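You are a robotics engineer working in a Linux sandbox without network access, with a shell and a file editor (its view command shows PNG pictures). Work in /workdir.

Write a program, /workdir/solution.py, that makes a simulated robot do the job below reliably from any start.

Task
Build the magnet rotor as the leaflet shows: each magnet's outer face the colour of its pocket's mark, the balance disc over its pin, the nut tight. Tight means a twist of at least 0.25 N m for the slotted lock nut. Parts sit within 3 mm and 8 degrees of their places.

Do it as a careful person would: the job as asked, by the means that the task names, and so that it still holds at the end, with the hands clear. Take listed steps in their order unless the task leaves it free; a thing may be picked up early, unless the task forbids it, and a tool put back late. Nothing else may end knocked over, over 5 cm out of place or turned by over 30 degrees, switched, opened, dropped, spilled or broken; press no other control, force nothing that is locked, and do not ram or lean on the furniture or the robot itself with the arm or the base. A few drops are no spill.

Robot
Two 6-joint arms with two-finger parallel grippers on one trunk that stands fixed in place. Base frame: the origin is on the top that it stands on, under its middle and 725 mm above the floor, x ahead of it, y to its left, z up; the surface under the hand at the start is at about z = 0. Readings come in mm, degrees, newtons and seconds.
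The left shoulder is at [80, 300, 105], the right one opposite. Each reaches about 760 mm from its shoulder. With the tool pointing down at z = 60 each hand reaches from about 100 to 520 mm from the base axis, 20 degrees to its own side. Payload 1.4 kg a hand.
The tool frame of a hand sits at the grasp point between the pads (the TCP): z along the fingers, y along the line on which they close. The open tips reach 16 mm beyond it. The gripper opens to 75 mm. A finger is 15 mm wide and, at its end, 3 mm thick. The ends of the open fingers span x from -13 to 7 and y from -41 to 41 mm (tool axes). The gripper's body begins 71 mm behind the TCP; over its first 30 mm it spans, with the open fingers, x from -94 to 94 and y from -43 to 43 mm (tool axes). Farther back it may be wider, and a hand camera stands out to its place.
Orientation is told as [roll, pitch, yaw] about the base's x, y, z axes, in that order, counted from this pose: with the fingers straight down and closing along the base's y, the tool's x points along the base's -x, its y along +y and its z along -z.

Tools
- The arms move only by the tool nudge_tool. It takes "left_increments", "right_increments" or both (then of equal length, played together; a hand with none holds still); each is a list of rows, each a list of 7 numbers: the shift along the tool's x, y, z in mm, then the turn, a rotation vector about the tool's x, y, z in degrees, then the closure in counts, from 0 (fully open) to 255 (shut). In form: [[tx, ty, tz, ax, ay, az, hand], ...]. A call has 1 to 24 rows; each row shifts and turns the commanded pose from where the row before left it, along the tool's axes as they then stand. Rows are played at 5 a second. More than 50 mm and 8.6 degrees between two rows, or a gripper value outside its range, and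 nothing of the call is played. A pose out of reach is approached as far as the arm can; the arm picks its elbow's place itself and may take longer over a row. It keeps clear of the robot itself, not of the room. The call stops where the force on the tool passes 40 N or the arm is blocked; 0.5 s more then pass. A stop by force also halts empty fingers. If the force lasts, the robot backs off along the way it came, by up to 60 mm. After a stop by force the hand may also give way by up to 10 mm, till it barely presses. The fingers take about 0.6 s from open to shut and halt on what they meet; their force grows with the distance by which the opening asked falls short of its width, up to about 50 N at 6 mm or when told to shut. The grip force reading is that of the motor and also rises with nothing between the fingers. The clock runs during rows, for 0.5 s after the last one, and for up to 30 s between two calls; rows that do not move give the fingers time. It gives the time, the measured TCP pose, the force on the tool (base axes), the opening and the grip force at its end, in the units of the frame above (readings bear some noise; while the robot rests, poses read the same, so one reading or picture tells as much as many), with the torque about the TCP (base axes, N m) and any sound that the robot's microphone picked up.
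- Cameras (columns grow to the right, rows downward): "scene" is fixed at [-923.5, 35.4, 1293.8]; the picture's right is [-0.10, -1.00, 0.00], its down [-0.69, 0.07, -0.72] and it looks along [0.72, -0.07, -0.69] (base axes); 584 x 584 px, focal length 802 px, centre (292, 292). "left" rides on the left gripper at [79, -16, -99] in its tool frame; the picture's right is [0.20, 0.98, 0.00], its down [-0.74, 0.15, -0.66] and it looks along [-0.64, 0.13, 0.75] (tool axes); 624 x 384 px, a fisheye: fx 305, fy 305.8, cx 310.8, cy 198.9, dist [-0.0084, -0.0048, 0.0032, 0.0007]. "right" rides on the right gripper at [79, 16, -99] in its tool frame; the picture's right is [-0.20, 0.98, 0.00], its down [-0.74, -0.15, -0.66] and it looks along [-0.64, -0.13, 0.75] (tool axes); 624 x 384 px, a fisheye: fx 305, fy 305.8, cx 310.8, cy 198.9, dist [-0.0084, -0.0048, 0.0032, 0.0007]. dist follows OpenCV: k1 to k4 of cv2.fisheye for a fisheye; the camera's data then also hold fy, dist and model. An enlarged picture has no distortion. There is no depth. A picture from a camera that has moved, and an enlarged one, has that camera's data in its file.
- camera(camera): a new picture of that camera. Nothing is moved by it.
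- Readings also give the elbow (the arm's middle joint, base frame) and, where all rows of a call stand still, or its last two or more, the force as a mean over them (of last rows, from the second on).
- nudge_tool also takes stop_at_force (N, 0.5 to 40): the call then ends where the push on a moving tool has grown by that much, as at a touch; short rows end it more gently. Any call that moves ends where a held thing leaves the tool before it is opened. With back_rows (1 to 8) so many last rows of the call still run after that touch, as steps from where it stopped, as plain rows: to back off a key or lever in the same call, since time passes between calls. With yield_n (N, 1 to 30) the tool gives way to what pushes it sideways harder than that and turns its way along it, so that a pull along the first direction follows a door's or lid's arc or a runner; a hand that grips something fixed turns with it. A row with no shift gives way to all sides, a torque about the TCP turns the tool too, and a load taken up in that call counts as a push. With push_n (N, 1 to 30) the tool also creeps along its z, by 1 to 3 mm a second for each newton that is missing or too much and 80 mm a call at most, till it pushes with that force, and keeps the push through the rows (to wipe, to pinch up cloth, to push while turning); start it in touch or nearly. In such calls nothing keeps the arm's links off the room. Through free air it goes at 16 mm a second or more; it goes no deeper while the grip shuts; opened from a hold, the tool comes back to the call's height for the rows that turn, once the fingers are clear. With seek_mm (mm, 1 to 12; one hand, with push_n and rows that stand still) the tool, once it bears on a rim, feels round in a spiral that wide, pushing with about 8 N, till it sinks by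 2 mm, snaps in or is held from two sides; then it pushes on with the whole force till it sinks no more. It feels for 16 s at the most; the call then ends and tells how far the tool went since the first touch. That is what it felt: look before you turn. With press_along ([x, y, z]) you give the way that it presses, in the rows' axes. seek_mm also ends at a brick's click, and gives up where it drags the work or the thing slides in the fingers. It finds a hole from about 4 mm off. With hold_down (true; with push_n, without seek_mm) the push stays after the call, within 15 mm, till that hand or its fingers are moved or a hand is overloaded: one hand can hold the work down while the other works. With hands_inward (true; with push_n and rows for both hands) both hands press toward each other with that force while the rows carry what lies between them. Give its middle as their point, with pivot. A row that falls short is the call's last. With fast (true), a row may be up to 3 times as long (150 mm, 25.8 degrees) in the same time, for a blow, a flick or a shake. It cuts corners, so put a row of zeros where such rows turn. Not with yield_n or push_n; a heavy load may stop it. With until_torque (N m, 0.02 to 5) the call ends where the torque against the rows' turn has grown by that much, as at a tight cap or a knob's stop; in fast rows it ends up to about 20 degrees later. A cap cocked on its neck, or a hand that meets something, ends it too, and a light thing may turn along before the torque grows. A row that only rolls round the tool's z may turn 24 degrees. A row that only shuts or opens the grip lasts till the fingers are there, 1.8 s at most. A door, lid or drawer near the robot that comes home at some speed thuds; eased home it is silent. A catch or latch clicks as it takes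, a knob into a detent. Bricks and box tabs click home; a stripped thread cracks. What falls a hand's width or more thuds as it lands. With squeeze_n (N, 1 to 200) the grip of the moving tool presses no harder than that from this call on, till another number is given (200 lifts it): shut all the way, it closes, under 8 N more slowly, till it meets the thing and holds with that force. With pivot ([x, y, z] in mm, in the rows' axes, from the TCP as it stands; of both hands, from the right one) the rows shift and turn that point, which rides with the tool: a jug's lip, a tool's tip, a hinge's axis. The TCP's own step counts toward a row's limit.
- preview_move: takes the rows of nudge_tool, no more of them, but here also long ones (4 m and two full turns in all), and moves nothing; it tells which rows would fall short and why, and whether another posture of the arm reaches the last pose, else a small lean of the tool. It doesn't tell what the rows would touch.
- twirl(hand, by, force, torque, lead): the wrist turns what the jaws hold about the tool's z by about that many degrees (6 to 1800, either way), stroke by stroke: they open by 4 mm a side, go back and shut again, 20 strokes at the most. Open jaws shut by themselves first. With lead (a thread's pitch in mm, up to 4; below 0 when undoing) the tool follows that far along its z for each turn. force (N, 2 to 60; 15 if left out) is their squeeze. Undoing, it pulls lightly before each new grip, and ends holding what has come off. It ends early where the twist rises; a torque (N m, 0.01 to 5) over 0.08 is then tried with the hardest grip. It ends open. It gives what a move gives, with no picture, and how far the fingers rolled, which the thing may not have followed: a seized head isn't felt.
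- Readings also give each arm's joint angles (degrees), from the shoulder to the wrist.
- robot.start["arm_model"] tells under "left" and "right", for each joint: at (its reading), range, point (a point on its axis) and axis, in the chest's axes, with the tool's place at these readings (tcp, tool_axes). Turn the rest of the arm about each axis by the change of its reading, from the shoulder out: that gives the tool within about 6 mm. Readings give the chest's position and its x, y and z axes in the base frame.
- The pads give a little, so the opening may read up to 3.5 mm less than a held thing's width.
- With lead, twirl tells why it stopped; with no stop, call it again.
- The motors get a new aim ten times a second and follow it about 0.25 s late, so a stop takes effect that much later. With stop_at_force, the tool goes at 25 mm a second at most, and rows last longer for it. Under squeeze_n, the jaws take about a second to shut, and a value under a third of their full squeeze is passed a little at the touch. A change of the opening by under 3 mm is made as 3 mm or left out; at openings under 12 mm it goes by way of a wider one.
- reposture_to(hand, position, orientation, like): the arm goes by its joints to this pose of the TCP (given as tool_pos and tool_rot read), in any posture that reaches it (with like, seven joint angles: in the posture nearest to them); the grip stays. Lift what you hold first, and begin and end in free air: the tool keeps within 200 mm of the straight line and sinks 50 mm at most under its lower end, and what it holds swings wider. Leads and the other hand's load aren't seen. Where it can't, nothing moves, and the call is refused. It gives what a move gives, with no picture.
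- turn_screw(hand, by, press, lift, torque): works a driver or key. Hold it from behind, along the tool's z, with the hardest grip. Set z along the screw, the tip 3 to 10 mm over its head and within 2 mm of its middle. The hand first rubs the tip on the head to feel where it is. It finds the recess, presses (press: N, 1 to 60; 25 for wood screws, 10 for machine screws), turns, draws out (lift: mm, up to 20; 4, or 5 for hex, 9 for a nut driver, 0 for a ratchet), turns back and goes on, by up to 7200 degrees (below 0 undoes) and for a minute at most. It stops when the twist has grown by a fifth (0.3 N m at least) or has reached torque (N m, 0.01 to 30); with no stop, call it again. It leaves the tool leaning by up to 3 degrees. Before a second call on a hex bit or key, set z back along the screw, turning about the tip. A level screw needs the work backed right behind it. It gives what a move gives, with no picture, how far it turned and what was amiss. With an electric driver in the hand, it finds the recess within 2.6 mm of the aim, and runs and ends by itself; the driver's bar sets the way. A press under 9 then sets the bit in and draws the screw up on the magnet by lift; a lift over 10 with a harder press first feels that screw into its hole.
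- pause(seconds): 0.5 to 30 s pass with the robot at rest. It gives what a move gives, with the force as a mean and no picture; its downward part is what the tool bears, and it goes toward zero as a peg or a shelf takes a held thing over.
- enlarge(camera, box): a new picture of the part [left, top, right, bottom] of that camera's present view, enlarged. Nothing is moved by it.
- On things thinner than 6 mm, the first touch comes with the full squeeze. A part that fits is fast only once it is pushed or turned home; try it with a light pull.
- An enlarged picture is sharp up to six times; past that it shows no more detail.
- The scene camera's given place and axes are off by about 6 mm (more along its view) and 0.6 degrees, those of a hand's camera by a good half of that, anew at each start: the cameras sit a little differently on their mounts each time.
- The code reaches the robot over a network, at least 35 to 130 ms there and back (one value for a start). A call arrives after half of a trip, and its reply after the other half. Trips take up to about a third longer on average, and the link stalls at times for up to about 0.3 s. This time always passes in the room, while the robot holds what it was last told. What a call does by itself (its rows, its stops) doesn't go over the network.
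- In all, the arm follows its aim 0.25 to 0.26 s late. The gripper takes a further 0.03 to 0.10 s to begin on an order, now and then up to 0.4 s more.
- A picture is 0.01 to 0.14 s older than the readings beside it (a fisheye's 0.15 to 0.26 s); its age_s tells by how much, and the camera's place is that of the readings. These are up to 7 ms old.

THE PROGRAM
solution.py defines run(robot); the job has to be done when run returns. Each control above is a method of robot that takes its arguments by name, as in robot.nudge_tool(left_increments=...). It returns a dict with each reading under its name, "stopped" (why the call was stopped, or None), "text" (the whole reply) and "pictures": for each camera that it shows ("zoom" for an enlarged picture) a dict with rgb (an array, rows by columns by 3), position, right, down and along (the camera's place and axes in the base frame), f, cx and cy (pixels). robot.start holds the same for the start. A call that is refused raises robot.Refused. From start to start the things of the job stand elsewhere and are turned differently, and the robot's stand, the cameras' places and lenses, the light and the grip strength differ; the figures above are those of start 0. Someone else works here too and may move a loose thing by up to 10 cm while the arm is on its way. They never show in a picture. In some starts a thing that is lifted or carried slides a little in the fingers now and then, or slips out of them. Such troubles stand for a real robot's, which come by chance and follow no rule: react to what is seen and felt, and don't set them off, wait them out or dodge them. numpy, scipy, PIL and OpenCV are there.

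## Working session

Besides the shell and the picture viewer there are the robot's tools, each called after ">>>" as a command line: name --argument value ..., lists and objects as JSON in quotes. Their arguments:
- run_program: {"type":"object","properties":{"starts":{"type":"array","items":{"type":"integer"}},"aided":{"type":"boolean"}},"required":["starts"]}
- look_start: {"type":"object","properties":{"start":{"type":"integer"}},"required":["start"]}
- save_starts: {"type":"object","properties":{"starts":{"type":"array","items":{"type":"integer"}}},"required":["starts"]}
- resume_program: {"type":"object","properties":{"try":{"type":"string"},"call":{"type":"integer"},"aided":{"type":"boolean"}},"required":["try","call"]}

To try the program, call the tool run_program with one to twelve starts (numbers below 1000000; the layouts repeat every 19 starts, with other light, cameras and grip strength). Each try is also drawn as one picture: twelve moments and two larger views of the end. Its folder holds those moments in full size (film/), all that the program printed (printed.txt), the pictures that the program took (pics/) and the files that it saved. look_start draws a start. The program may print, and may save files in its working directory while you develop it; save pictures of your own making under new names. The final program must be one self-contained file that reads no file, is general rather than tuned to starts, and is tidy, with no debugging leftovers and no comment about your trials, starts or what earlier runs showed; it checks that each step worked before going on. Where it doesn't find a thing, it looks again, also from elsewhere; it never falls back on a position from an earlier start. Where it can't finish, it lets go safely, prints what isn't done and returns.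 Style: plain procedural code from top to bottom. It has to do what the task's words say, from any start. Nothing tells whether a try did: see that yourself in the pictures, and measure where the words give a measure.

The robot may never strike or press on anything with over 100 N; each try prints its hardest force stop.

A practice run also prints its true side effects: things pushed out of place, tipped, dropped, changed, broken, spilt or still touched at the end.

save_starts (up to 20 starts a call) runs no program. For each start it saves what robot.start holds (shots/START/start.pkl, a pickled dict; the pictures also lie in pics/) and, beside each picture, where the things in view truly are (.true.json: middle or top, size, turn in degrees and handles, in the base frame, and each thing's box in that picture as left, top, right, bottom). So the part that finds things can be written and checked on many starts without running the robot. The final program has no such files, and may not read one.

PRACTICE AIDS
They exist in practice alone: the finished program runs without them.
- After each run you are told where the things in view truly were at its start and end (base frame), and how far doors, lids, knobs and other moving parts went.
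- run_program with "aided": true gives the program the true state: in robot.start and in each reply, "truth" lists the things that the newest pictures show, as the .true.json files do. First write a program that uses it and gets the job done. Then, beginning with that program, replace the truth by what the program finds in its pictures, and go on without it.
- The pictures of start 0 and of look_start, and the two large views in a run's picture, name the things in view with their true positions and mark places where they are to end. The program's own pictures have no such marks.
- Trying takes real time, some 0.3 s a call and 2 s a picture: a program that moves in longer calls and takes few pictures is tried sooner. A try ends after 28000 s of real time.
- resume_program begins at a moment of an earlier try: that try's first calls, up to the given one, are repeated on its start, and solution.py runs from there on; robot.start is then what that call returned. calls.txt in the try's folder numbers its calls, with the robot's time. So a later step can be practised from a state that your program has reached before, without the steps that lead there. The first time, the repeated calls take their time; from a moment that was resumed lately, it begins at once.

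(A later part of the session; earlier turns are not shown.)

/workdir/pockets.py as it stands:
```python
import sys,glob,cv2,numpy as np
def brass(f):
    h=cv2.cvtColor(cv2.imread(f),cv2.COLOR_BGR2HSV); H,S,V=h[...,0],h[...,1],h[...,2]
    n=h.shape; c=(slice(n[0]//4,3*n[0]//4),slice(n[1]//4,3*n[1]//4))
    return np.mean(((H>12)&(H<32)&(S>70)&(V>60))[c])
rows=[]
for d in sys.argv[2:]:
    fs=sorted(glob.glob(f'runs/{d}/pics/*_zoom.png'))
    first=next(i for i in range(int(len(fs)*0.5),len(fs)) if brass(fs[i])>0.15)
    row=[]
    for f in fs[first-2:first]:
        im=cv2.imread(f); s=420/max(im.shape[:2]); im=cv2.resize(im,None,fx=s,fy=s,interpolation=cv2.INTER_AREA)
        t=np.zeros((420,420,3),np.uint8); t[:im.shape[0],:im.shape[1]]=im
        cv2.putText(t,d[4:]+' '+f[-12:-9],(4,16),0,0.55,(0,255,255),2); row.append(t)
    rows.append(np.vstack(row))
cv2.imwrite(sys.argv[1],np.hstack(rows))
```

View /workdir/tmp/pk.png

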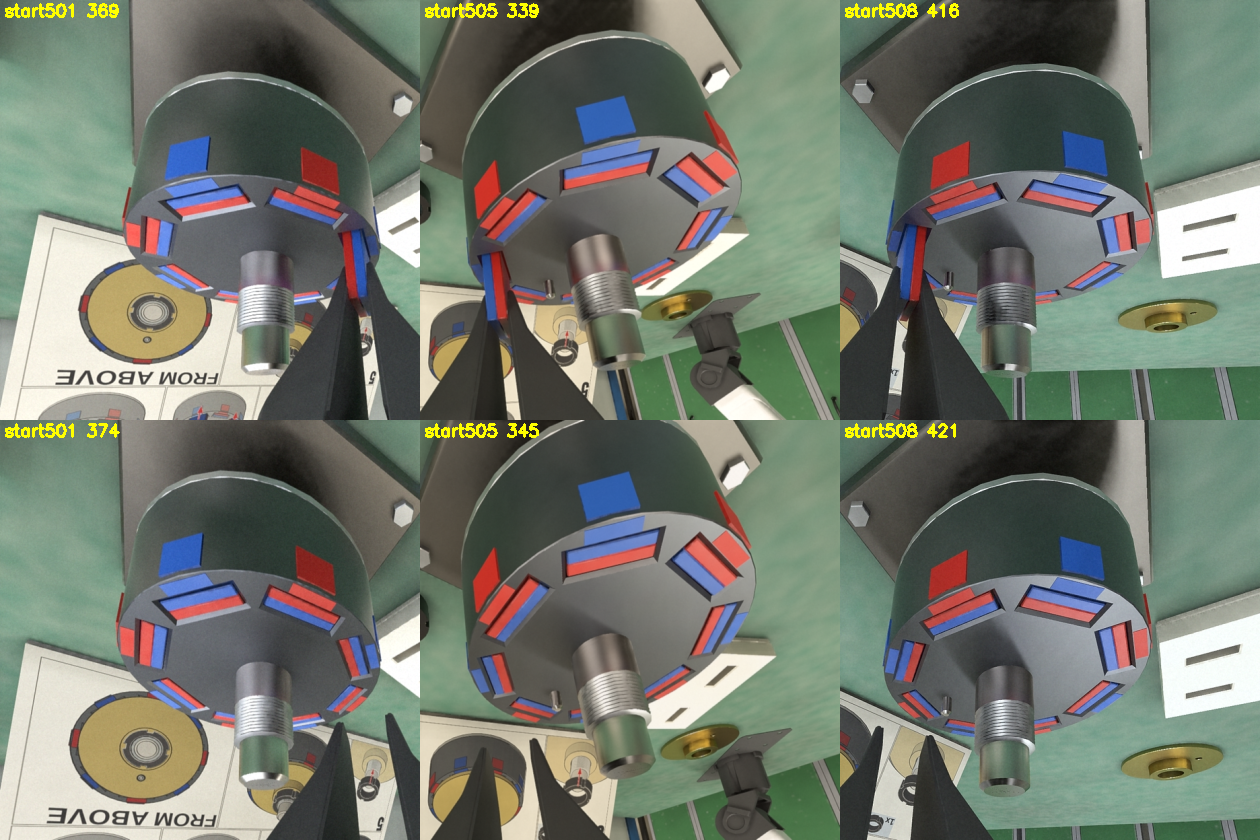

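>>> run_program --starts '[512,513,514,515,516,517,518,531,535,538,539,543]' --aided false

```text
start 512: the program ran to its end; ended at 1068 s after 636 calls; force stops 0; side effects: none; picture: runs/045_start512/film.png
truly, at the start (base frame, mm): rotor magnet middle [514.0, 123.0, 27.0], turned -156.0 degrees; rotor magnet middle [539.0, 65.0, 27.0], turned 24.0 degrees; rotor magnet middle [470.0, 104.0, 27.0], turned -156.0 degrees; rotor magnet middle [495.0, 46.0, 27.0], turned -156.0 degrees; rotor magnet middle [203.0, 81.0, 27.0], turned 9.0 degrees; rotor magnet middle [213.0, 18.0, 27.0], turned -171.0 degrees; rotor magnet middle [156.0, 73.0, 27.0], turned -171.0 degrees; rotor magnet middle [166.0, 10.0, 27.0], turned 9.0 degrees; balance disc middle [677.0, 10.0, 9.0], turned 92.0 degrees; slotted lock nut middle [84.0, -81.0, 7.0], turned -85.0 degrees; leaflet middle [470.0, -320.0, 133.0], turned -161.0 degrees; rotor core middle [350.0, -20.0, 84.0], turned 180.0 degrees; magnet holder middle [504.0, 84.0, 10.0], turned -156.0 degrees; magnet holder middle [184.0, 45.0, 10.0], turned -171.0 degrees
truly, at the end (base frame, mm): rotor magnet middle [352.0, 24.0, 76.0], turned 87.0 degrees; rotor magnet middle [394.0, -22.0, 76.0], turned -3.0 degrees; rotor magnet middle [383.0, 9.0, 76.0], turned -138.0 degrees; rotor magnet middle [348.0, -64.0, 76.0], turned -93.0 degrees; rotor magnet middle [317.0, -50.0, 76.0], turned 42.0 degrees; rotor magnet middle [306.0, -18.0, 76.0], turned 177.0 degrees; rotor magnet middle [380.0, -52.0, 76.0], turned 131.0 degrees; rotor magnet middle [321.0, 12.0, 76.0], turned -48.0 degrees; balance disc middle [350.0, -20.0, 108.0], turned 177.0 degrees; slotted lock nut middle [350.0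, -20.0, 124.0], turned 52.0 degrees; leaflet middle [470.0, -320.0, 133.0], turned -161.0 degrees
Setback: the lock nut slipped out of the fingers.
Setback: the fingers did not close on the lock nut.
Setback: the nut slid over the thread, as it does when upside down.
The rotor is built.

start 513: the program ran to its end; ended at 847 s after 528 calls; force stops 0; side effects: none; picture: runs/045_start513/film.png
truly, at the start (base frame, mm): rotor magnet middle [220.0, 29.0, 27.0], turned -63.0 degrees; rotor magnet middle [278.0, 57.0, 27.0], turned 117.0 degrees; rotor magnet middle [242.0, -14.0, 27.0], turned -63.0 degrees; rotor magnet middle [299.0, 14.0, 27.0], turned -63.0 degrees; rotor magnet middle [455.0, -235.0, 27.0], turned 128.0 degrees; rotor magnet middle [506.0, -196.0, 27.0], turned -52.0 degrees; rotor magnet middle [485.0, -273.0, 27.0], turned -52.0 degrees; rotor magnet middle [535.0, -234.0, 27.0], turned 128.0 degrees; balance disc middle [108.0, 112.0, 9.0], turned -24.0 degrees; slotted lock nut middle [534.0, -491.0, 7.0], turned 102.0 degrees; rotor core middle [332.0, -163.0, 84.0], turned -45.0 degrees; magnet holder middle [495.0, -234.0, 10.0], turned -52.0 degrees; leaflet middle [507.0, 100.0, 133.0], turned -37.0 degrees; magnet holder middle [260.0, 22.0, 10.0], turned -63.0 degrees
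truly, at the end (base frame, mm): rotor magnet middle [334.0, -119.0, 76.0], turned -93.0 degrees; rotor magnet middle [364.0, -133.0, 76.0], turned 42.0 degrees; rotor magnet middle [362.0, -195.0, 76.0], turned -47.0 degrees; rotor magnet middle [300.0, -192.0, 76.0], turned -138.0 degrees; rotor magnet middle [302.0, -130.0, 76.0], turned 131.0 degrees; rotor magnet middle [330.0, -207.0, 76.0], turned 88.0 degrees; rotor magnet middle [288.0, -161.0, 76.0], turned -2.0 degrees; rotor magnet middle [376.0, -165.0, 76.0], turned 177.0 degrees; balance disc middle [332.0, -163.0, 108.0], turned -48.0 degrees; slotted lock nut middle [332.0, -163.0, 124.0], turned 131.0 degrees; rotor core middle [332.0, -163.0, 84.0], turned -48.0 degrees
Setback: the balance disc lies otherwise than thought.
Setback: the balance disc lies otherwise than thought.
The rotor is built.

start 514: the program ran to its end; ended at 1115 s after 669 calls; force stops 0; side effects: none; picture: runs/045_start514/film.png
truly, at the start (base frame, mm): rotor magnet middle [156.0, -82.0, 27.0], turned -56.0 degrees; rotor magnet middle [209.0, -46.0, 27.0], turned 124.0 degrees; rotor magnet middle [183.0, -122.0, 27.0], turned -56.0 degrees; rotor magnet middle [236.0, -86.0, 27.0], turned -56.0 degrees; rotor magnet middle [456.0, -286.0, 27.0], turned 140.0 degrees; rotor magnet middle [497.0, -236.0, 27.0], turned -40.0 degrees; rotor magnet middle [493.0, -316.0, 27.0], turned -40.0 degrees; rotor magnet middle [534.0, -267.0, 27.0], turned 140.0 degrees; balance disc middle [171.0, 77.0, 9.0], turned 135.0 degrees; magnet holder middle [495.0, -276.0, 10.0], turned -40.0 degrees; rotor core middle [332.0, -163.0, 84.0], turned -45.0 degrees; magnet holder middle [196.0,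 -84.0, 10.0], turned -56.0 degrees; leaflet middle [517.0, 0.0, 133.0], turned -51.0 degrees
truly, at the end (base frame, mm): rotor magnet middle [362.0, -195.0, 76.0], turned -48.0 degrees; rotor magnet middle [365.0, -134.0, 76.0], turned 42.0 degrees; rotor magnet middle [330.0, -207.0, 76.0], turned 87.0 degrees; rotor magnet middle [288.0, -161.0, 76.0], turned -3.0 degrees; rotor magnet middle [302.0, -130.0, 76.0], turned 133.0 degrees; rotor magnet middle [376.0, -165.0, 76.0], turned 177.0 degrees; balance disc middle [332.0, -163.0, 108.0], turned -49.0 degrees; slotted lock nut middle [332.0, -163.0, 124.0], turned 2.0 degrees; rotor core middle [332.0, -163.0, 84.0], turned -48.0 degrees
Setback: the magnet does not go in.
Setback: the lock nut slipped out of the fingers.
The rotor is built.

start 515: the program ran to its end; ended at 744 s after 457 calls; force stops 0; side effects: none; picture: runs/045_start515/film.png
truly, at the start (base frame, mm): rotor magnet middle [218.0, -5.0, 27.0], turned -36.0 degrees; rotor magnet middle [256.0, 47.0, 27.0], turned 144.0 degrees; rotor magnet middle [257.0, -33.0, 27.0], turned -36.0 degrees; rotor magnet middle [295.0, 19.0, 27.0], turned -36.0 degrees; rotor magnet middle [413.0, -253.0, 27.0], turned 122.0 degrees; rotor magnet middle [467.0, -218.0, 27.0], turned -58.0 degrees; rotor magnet middle [439.0, -293.0, 27.0], turned -58.0 degrees; rotor magnet middle [493.0, -259.0, 27.0], turned 122.0 degrees; balance disc middle [106.0, 86.0, 9.0], turned -40.0 degrees; slotted lock nut middle [648.0, -248.0, 7.0], turned 61.0 degrees; magnet holder middle [453.0, -256.0, 10.0], turned -58.0 degrees; rotor core middle [332.0, -163.0, 84.0], turned -45.0 degrees; leaflet middle [540.0, 114.0,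 133.0], turned -51.0 degrees; magnet holder middle [256.0, 7.0, 10.0], turned -36.0 degrees
truly, at the end (base frame, mm): rotor magnet middle [334.0, -119.0, 76.0], turned -92.0 degrees; rotor magnet middle [303.0, -130.0, 76.0], turned 132.0 degrees; rotor magnet middle [365.0, -133.0, 76.0], turned 41.0 degrees; rotor magnet middle [362.0, -195.0, 76.0], turned -48.0 degrees; rotor magnet middle [330.0, -207.0, 76.0], turned 87.0 degrees; rotor magnet middle [288.0, -161.0, 76.0], turned -3.0 degrees; rotor magnet middle [376.0, -165.0, 76.0], turned 177.0 degrees; rotor magnet middle [299.0, -192.0, 76.0], turned -138.0 degrees; balance disc middle [332.0, -163.0, 108.0], turned -48.0 degrees; slotted lock nut middle [332.0, -163.0, 124.0], turned 90.0 degrees; rotor core middle [332.0, -163.0, 84.0], turned -48.0 degrees; magnet holder middle [453.0, -256.0, 10.0], turned -58.0 degrees
The rotor is built.

start 516: the program ran to its end; ended at 975 s after 607 calls; force stops 0; side effects: none; picture: runs/045_start516/film.png
truly, at the start (base frame, mm): rotor magnet middle [524.0, 146.0, 27.0], turned -158.0 degrees; rotor magnet middle [548.0, 87.0, 27.0], turned 22.0 degrees; rotor magnet middle [479.0, 129.0, 27.0], turned -158.0 degrees; rotor magnet middle [503.0, 69.0, 27.0], turned -158.0 degrees; rotor magnet middle [174.0, 30.0, 27.0], turned -4.0 degrees; rotor magnet middle [169.0, -34.0, 27.0], turned 176.0 degrees; rotor magnet middle [126.0, 33.0, 27.0], turned 176.0 degrees; rotor magnet middle [122.0, -31.0, 27.0], turned -4.0 degrees; balance disc middle [694.0, -142.0, 9.0], turned 165.0 degrees; slotted lock nut middle [155.0, -166.0, 7.0], turned -18.0 degrees; leaflet middle [436.0, -365.0, 133.0], turned -174.0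 degrees; rotor core middle [350.0, -20.0, 84.0], turned 180.0 degrees; magnet holder middle [513.0, 108.0, 10.0], turned -158.0 degrees; magnet holder middle [148.0, -1.0, 10.0], turned 176.0 degrees
truly, at the end (base frame, mm): rotor magnet middle [306.0, -18.0, 76.0], turned 178.0 degrees; rotor magnet middle [320.0, 13.0, 76.0], turned -48.0 degrees; rotor magnet middle [352.0, 24.0, 76.0], turned 87.0 degrees; rotor magnet middle [383.0, 9.0, 76.0], turned -139.0 degrees; rotor magnet middle [348.0, -64.0, 76.0], turned -92.0 degrees; rotor magnet middle [317.0, -50.0, 76.0], turned 42.0 degrees; rotor magnet middle [379.0, -53.0, 76.0], turned 133.0 degrees; rotor magnet middle [394.0, -23.0, 76.0], turned -3.0 degrees; balance disc middle [350.0, -20.0, 108.0], turned 178.0 degrees; slotted lock nut middle [350.0, -20.0, 124.0], turned -38.0 degrees; leaflet middle [436.0, -365.0, 133.0], turned -174.0 degrees
Setback: the fingers did not close on the magnet.
The rotor is built.

start 517: the program ran to its end; ended at 855 s after 515 calls; force stops 0; side effects: none; picture: runs/045_start517/film.png
truly, at the start (base frame, mm): rotor magnet middle [216.0, -32.0, 27.0], turned -49.0 degrees; rotor magnet middle [264.0, 9.0, 27.0], turned 131.0 degrees; rotor magnet middle [247.0, -69.0, 27.0], turned -49.0 degrees; rotor magnet middle [296.0, -27.0, 27.0], turned -49.0 degrees; rotor magnet middle [513.0, -283.0, 27.0], turned 171.0 degrees; rotor magnet middle [522.0, -220.0, 27.0], turned -9.0 degrees; rotor magnet middle [560.0, -290.0, 27.0], turned -9.0 degrees; rotor magnet middle [570.0, -227.0, 27.0], turned 171.0 degrees; balance disc middle [131.0, 135.0, 9.0], turned -23.0 degrees; slotted lock nut middle [471.0, -457.0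, 7.0], turned -1.0 degrees; rotor core middle [368.0, -198.0, 84.0], turned -45.0 degrees; magnet holder middle [541.0, -255.0, 10.0], turned -9.0 degrees; leaflet middle [531.0, 83.0, 133.0], turned -56.0 degrees; magnet holder middle [256.0, -30.0, 10.0], turned -49.0 degrees
truly, at the end (base frame, mm): rotor magnet middle [365.0, -242.0, 76.0], turned 87.0 degrees; rotor magnet middle [397.0, -231.0, 76.0], turned -48.0 degrees; rotor magnet middle [335.0, -228.0, 76.0], turned -139.0 degrees; rotor magnet middle [400.0, -169.0, 76.0], turned 43.0 degrees; rotor magnet middle [370.0, -154.0, 76.0], turned -93.0 degrees; balance disc middle [367.0, -198.0, 108.0], turned -49.0 degrees; slotted lock nut middle [368.0, -198.0, 124.0], turned 28.0 degrees; rotor core middle [368.0, -198.0, 84.0], turned -48.0 degrees
Setback: the balance disc slipped out of the fingers.
Setback: the balance disc is not where it was.
The rotor is built.

start 518: the program ran to its end; ended at 1185 s after 773 calls; force stops 0; side effects: none; picture: runs/045_start518/film.png
truly, at the start (base frame, mm): rotor magnet middle [203.0, -150.0, 27.0], turned -12.0 degrees; rotor magnet middle [216.0, -87.0, 27.0], turned 168.0 degrees; rotor magnet middle [250.0, -159.0, 27.0], turned -12.0 degrees; rotor magnet middle [263.0, -97.0, 27.0], turned -12.0 degrees; rotor magnet middle [534.0, -299.0, 27.0], turned 115.0 degrees; rotor magnet middle [592.0, -272.0, 27.0], turned -65.0 degrees; rotor magnet middle [554.0, -342.0, 27.0], turned -65.0 degrees; rotor magnet middle [612.0, -315.0, 27.0], turned 115.0 degrees; balance disc middle [148.0, 63.0, 9.0], turned 82.0 degrees; slotted lock nut middle [504.0, -403.0, 7.0], turned 71.0 degrees; leaflet middle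 [539.0, 49.0, 133.0], turned -44.0 degrees; rotor core middle [403.0, -233.0, 84.0], turned -45.0 degrees; magnet holder middle [233.0, -123.0, 10.0], turned -12.0 degrees
truly, at the end (base frame, mm): rotor magnet middle [435.0, -204.0, 76.0], turned 42.0 degrees; rotor magnet middle [370.0, -263.0, 76.0], turned -137.0 degrees; rotor magnet middle [359.0, -231.0, 76.0], turned -3.0 degrees; rotor magnet middle [374.0, -201.0, 76.0], turned 130.0 degrees; rotor magnet middle [447.0, -236.0, 76.0], turned 176.0 degrees; rotor magnet middle [405.0, -189.0, 76.0], turned -93.0 degrees; rotor magnet middle [433.0, -266.0, 76.0], turned -48.0 degrees; rotor magnet middle [401.0, -278.0, 76.0], turned 87.0 degrees; balance disc middle [403.0, -234.0, 108.0], turned -49.0 degrees; slotted lock nut middle [403.0, -233.0, 124.0], turned 101.0 degrees; rotor core middle [403.0, -233.0, 84.0], turned -48.0 degrees
Setback: the magnet slipped out of the fingers.
Setback: the magnet does not go in.
Setback: the magnet slipped out of the fingers.
The rotor is built.

start 531: the program ran to its end; ended at 1001 s after 611 calls; force stops 0; side effects: none; picture: runs/045_start531/film.png
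truly, at the start (base frame, mm): rotor magnet middle [514.0, 123.0, 27.0], turned -156.0 degrees; rotor magnet middle [539.0, 65.0, 27.0], turned 24.0 degrees; rotor magnet middle [470.0, 104.0, 27.0], turned -156.0 degrees; rotor magnet middle [495.0, 46.0, 27.0], turned -156.0 degrees; rotor magnet middle [203.0, 81.0, 27.0], turned 9.0 degrees; rotor magnet middle [213.0, 18.0, 27.0], turned -171.0 degrees; rotor magnet middle [156.0, 73.0, 27.0], turned -171.0 degrees; rotor magnet middle [166.0, 10.0, 27.0], turned 9.0 degrees; balance disc middle [677.0, 10.0, 9.0], turned 92.0 degrees; slotted lock nut middle [84.0, -81.0, 7.0], turned -85.0 degrees; leaflet middle [470.0, -320.0, 133.0], turned -161.0 degrees; rotor core middle [350.0, -20.0, 84.0], turned 180.0 degrees; magnet holder middle [504.0, 84.0, 10.0], turned -156.0 degrees; magnet holder middle [184.0, 45.0, 10.0], turned -171.0 degrees
truly, at the end (base frame, mm): rotor magnet middle [352.0, 24.0, 76.0], turned 88.0 degrees; rotor magnet middle [394.0, -22.0, 76.0], turned -4.0 degrees; rotor magnet middle [348.0, -63.0, 76.0], turned -93.0 degrees; rotor magnet middle [383.0, 10.0, 76.0], turned -137.0 degrees; rotor magnet middle [318.0, -49.0, 76.0], turned 42.0 degrees; rotor magnet middle [306.0, -17.0, 76.0], turned 178.0 degrees; rotor magnet middle [379.0, -53.0, 76.0], turned 132.0 degrees; rotor magnet middle [320.0, 13.0, 76.0], turned -48.0 degrees; balance disc middle [350.0, -20.0, 108.0], turned 176.0 degrees; slotted lock nut middle [350.0, -20.0, 124.0], turned 168.0 degrees; leaflet middle [470.0, -320.0, 133.0], turned -161.0 degrees
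Setback: the fingers did not close on the magnet.
The rotor is built.

start 535: the program ran to its end; ended at 1019 s after 627 calls; force stops 0; side effects: none; picture: runs/045_start535/film.png
truly, at the start (base frame, mm): rotor magnet middle [524.0, 146.0, 27.0], turned -158.0 degrees; rotor magnet middle [548.0, 87.0, 27.0], turned 22.0 degrees; rotor magnet middle [479.0, 129.0, 27.0], turned -158.0 degrees; rotor magnet middle [503.0, 69.0, 27.0], turned -158.0 degrees; rotor magnet middle [174.0, 30.0, 27.0], turned -4.0 degrees; rotor magnet middle [169.0, -34.0, 27.0], turned 176.0 degrees; rotor magnet middle [126.0, 33.0, 27.0], turned 176.0 degrees; rotor magnet middle [122.0, -31.0, 27.0], turned -4.0 degrees; balance disc middle [694.0, -142.0, 9.0], turned 165.0 degrees; slotted lock nut middle [155.0, -166.0, 7.0], turned -18.0 degrees; leaflet middle [436.0, -365.0, 133.0], turned -174.0 degrees; rotor core middle [350.0, -20.0, 84.0], turned 180.0 degrees; magnet holder middle [513.0, 108.0, 10.0], turned -158.0 degrees; magnet holder middle [148.0, -1.0, 10.0], turned 176.0 degrees
truly, at the end (base frame, mm): rotor magnet middle [306.0, -18.0, 76.0], turned 177.0 degrees; rotor magnet middle [321.0, 13.0, 76.0], turned -48.0 degrees; rotor magnet middle [348.0, -64.0, 76.0], turned -93.0 degrees; rotor magnet middle [380.0, -52.0, 76.0], turned 132.0 degrees; balance disc middle [350.0, -20.0, 108.0], turned 178.0 degrees; slotted lock nut middle [350.0, -20.0, 124.0], turned -125.0 degrees; leaflet middle [436.0, -365.0, 133.0], turned -174.0 degrees; rotor core middle [350.0, -20.0, 84.0], turned 177.0 degrees
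Setback: the lock nut slipped out of the fingers.
Setback: the lock nut is not where it was.
The rotor is built.

start 538: the program ran to its end; ended at 829 s after 497 calls; force stops 0; side effects: none; picture: runs/045_start538/film.png
truly, at the start (base frame, mm): rotor magnet middle [118.0, -29.0, 27.0], turned -74.0 degrees; rotor magnet middle [180.0, -12.0, 27.0], turned 106.0 degrees; rotor magnet middle [131.0, -75.0, 27.0], turned -74.0 degrees; rotor magnet middle [193.0, -58.0, 27.0], turned -74.0 degrees; rotor magnet middle [392.0, -306.0, 27.0], turned 116.0 degrees; rotor magnet middle [449.0, -277.0, 27.0], turned -64.0 degrees; rotor magnet middle [414.0, -349.0, 27.0], turned -64.0 degrees; rotor magnet middle [471.0, -320.0, 27.0], turned 116.0 degrees; balance disc middle [150.0, 173.0, 9.0], turned 43.0 degrees; slotted lock nut middle [490.0, -414.0, 7.0], turned 98.0 degrees; magnet holder middle [431.0, -313.0, 10.0], turned -64.0 degrees; rotor core middle [297.0, -198.0, 84.0], turned -45.0 degrees; leaflet middle [444.0, -16.0, 133.0], turned -36.0 degrees; magnet holder middle [156.0, -43.0, 10.0], turned -74.0 degrees
truly, at the end (base frame, mm): rotor magnet middle [299.0, -154.0, 76.0], turned -92.0 degrees; rotor magnet middle [267.0, -165.0, 76.0], turned 132.0 degrees; rotor magnet middle [341.0, -201.0, 76.0], turned 177.0 degrees; rotor magnet middle [327.0, -231.0, 76.0], turned -48.0 degrees; rotor magnet middle [294.0, -242.0, 76.0], turned 87.0 degrees; rotor magnet middle [264.0, -227.0, 76.0], turned -138.0 degrees; rotor magnet middle [253.0, -196.0, 76.0], turned -2.0 degrees; rotor magnet middle [329.0, -168.0, 76.0], turned 42.0 degrees; balance disc middle [297.0, -198.0, 108.0], turned -49.0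 degrees; slotted lock nut middle [297.0, -198.0, 124.0], turned 123.0 degrees; rotor core middle [297.0, -198.0, 84.0], turned -48.0 degrees; magnet holder middle [431.0, -313.0, 10.0], turned -64.0 degrees
The rotor is built.

start 539: the program ran to its end; ended at 769 s after 449 calls; force stops 0; side effects: none; picture: runs/045_start539/film.png
truly, at the start (base frame, mm): rotor magnet middle [244.0, -7.0, 27.0], turned -107.0 degrees; rotor magnet middle [306.0, -26.0, 27.0], turned 73.0 degrees; rotor magnet middle [230.0, -53.0, 27.0], turned -107.0 degrees; rotor magnet middle [292.0, -72.0, 27.0], turned -107.0 degrees; rotor magnet middle [208.0, -327.0, 27.0], turned 76.0 degrees; rotor magnet middle [270.0, -342.0, 27.0], turned -104.0 degrees; rotor magnet middle [197.0, -374.0, 27.0], turned -104.0 degrees; rotor magnet middle [259.0, -389.0, 27.0], turned 76.0 degrees; balance disc middle [258.0, 204.0, 9.0], turned -57.0 degrees; rotor core middle [270.0, -200.0, 84.0], turned -90.0 degrees; leaflet middle [547.0, -126.0, 133.0], turned -97.0 degrees; magnet holder middle [233.0, -358.0, 10.0], turned -104.0 degrees; magnet holder middle [268.0, -39.0, 10.0], turned -107.0 degrees
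truly, at the end (base frame, mm): rotor magnet middle [240.0, -167.0, 76.0], turned -48.0 degrees; rotor magnet middle [237.0, -229.0, 76.0], turned 42.0 degrees; rotor magnet middle [272.0, -156.0, 76.0], turned 86.0 degrees; rotor magnet middle [268.0, -244.0, 76.0], turned -93.0 degrees; rotor magnet middle [302.0, -171.0, 76.0], turned -138.0 degrees; rotor magnet middle [300.0, -233.0, 76.0], turned 132.0 degrees; rotor magnet middle [226.0, -198.0, 76.0], turned 177.0 degrees; rotor magnet middle [314.0, -202.0, 76.0], turned -3.0 degrees; balance disc middle [270.0, -200.0, 108.0], turned -94.0 degrees; slotted lock nut middle [270.0, -200.0, 124.0], turned 148.0 degrees; magnet holder middle [233.0, -358.0, 10.0], turned -104.0 degrees; rotor core middle [270.0, -200.0, 84.0], turned -93.0 degrees
The rotor is built.

start 543: the program ran to its end; ended at 891 s after 572 calls; force stops 0; side effects: none; picture: runs/045_start543/film.png
truly, at the start (base frame, mm): rotor magnet middle [200.0, 4.0, 27.0], turned -20.0 degrees; rotor magnet middle [223.0, 64.0, 27.0], turned 160.0 degrees; rotor magnet middle [245.0, -13.0, 27.0], turned -20.0 degrees; rotor magnet middle [268.0, 47.0, 27.0], turned -20.0 degrees; rotor magnet middle [383.0, -333.0, 27.0], turned 102.0 degrees; rotor magnet middle [445.0, -320.0, 27.0], turned -78.0 degrees; rotor magnet middle [393.0, -380.0, 27.0], turned -78.0 degrees; rotor magnet middle [455.0, -367.0, 27.0], turned 102.0 degrees; balance disc middle [155.0, 195.0, 9.0], turned 161.0 degrees; slotted lock nut middle [442.0, -123.0, 7.0], turned -108.0 degrees; magnet holder middle [419.0, -350.0, 10.0], turned -78.0 degrees; rotor core middle [332.0, -163.0, 84.0], turned -45.0 degrees; leaflet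 middle [496.0, 94.0, 133.0], turned -33.0 degrees; magnet holder middle [234.0, 25.0, 10.0], turned -20.0 degrees
truly, at the end (base frame, mm): rotor magnet middle [365.0, -133.0, 76.0], turned 43.0 degrees; rotor magnet middle [303.0, -130.0, 76.0], turned 131.0 degrees; rotor magnet middle [362.0, -195.0, 76.0], turned -49.0 degrees; rotor magnet middle [288.0, -161.0, 76.0], turned -2.0 degrees; rotor magnet middle [376.0, -165.0, 76.0], turned 179.0 degrees; rotor magnet middle [299.0, -192.0, 76.0], turned -138.0 degrees; rotor magnet middle [330.0, -207.0, 76.0], turned 87.0 degrees; rotor magnet middle [334.0, -119.0, 76.0], turned -93.0 degrees; balance disc middle [332.0, -163.0, 108.0], turned -48.0 degrees; slotted lock nut middle [332.0, -163.0, 124.0], turned -78.0 degrees; rotor core middle [332.0, -163.0, 84.0], turned -48.0 degrees; magnet holder middle [419.0, -350.0, 10.0], turned -78.0 degrees
Setback: the fingers did not close on the balance disc.
The rotor is built.
```

```bash
cd /workdir && python - <<'E'
import glob,cv2,numpy as np
fs=[f for f in sorted(glob.glob('runs/044_start505/pics/*_zoom.png')) if 265<int(f[-12:-9])<345]
fs=fs[-15:]
T=[]
for f in fs:
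    im=cv2.imread(f); s=270/max(im.shape[:2]); im=cv2.resize(im,None,fx=s,fy=s,interpolation=cv2.INTER_AREA)
    t=np.zeros((270,270,3),np.uint8); t[:im.shape[0],:im.shape[1]]=im; cv2.putText(t,f[-12:-9],(4,16),0,0.55,(0,255,255),2); T.append(t)
T+=[T[0]*0]*(15-len(T))
cv2.imwrite('tmp/pk505.png',np.vstack([np.hstack(T[i:i+5]) for i in (0,5,10)]))
E
```

```text
(no output)
```

View /workdir/tmp/pk505.png

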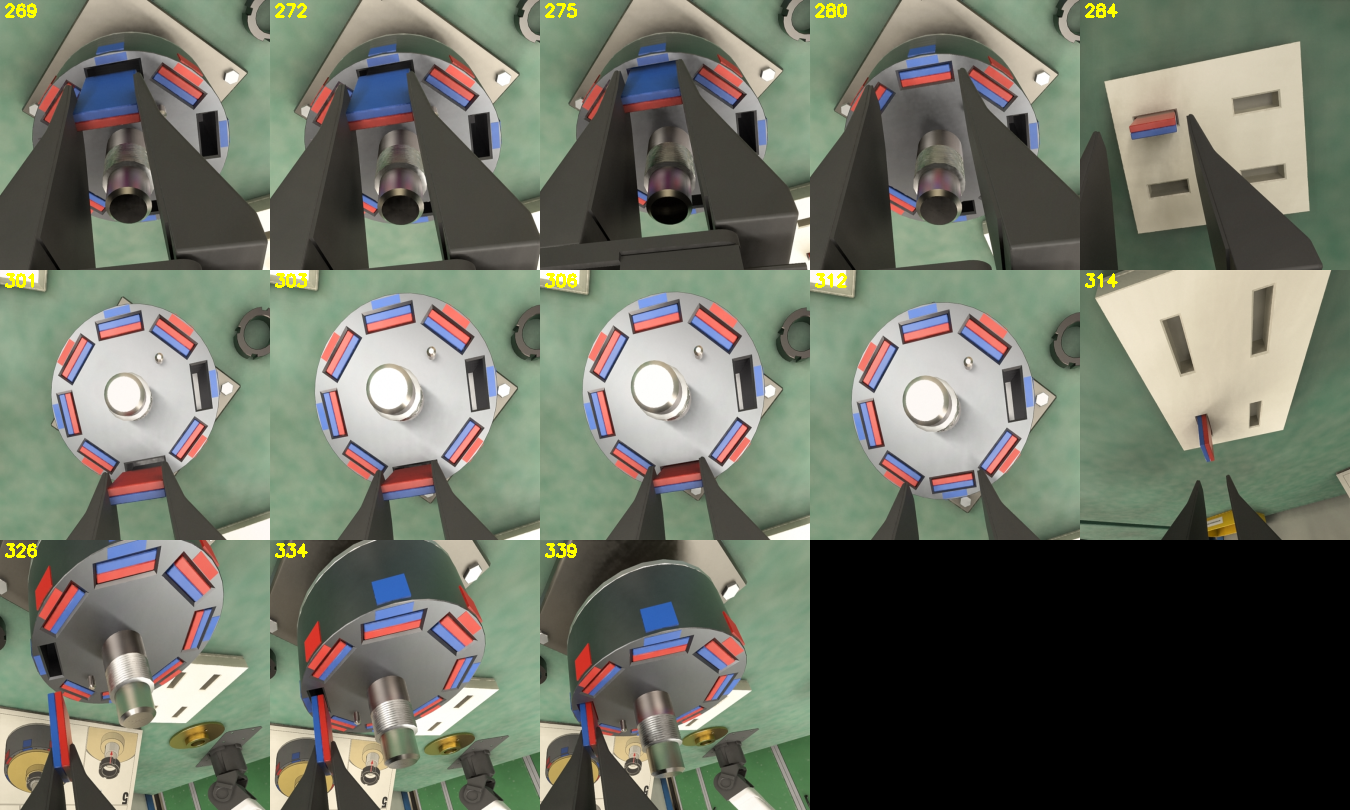

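```bash
cd /workdir && sed -i 's/first=next(i for i in range(int(len(fs)\*0.5),len(fs))/first=next(i for i in range(int(len(fs)*0.4),len(fs))/; s/for f in fs\[first-2:first\]:/for f in (fs[first-7],fs[first-6],fs[first-1]):/' pockets.py && python pockets.py tmp/pk.png 045_start514 045_start517 045_start535; cat runs/04[45]_start*/printed.txt | sort | uniq -c | sort -rn; md5sum solution.py runs/045_start543/solution.py runs/044_start500/solution.py
```

```text
     24 The rotor is built.
      4 Setback: the magnet slipped out of the fingers.
      3 Setback: the lock nut slipped out of the fingers.
      3 Setback: the balance disc lies otherwise than thought.
      2 Setback: the magnet does not go in.
      2 Setback: the lock nut is not where it was.
      2 Setback: the fingers did not close on the magnet.
      2 Setback: the balance disc slipped out of the fingers.
      1 Setback: the nut slid over the thread, as it does when upside down.
      1 Setback: the fingers did not close on the lock nut.
      1 Setback: the fingers did not close on the balance disc.
      1 Setback: the balance disc is not where it was.
d9b2b0af209c485ff2b8ef60a18e4ebb  solution.py
d9b2b0af209c485ff2b8ef60a18e4ebb  runs/045_start543/solution.py
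d9b2b0af209c485ff2b8ef60a18e4ebb  runs/044_start500/solution.py
```

View /workdir/tmp/pk.png

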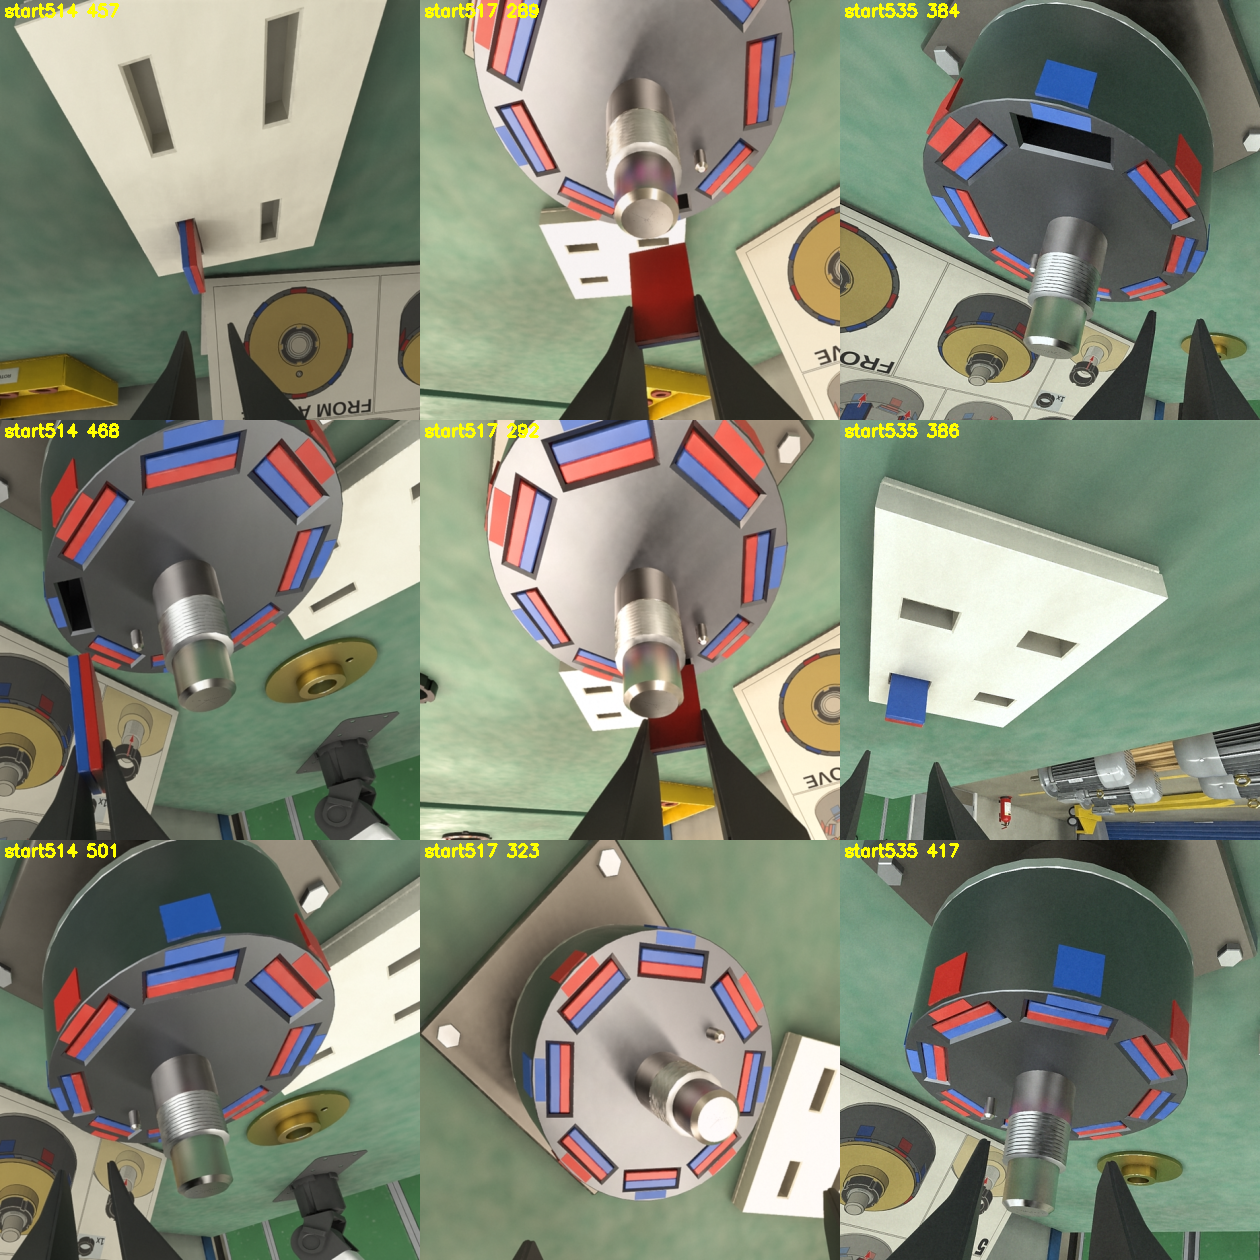

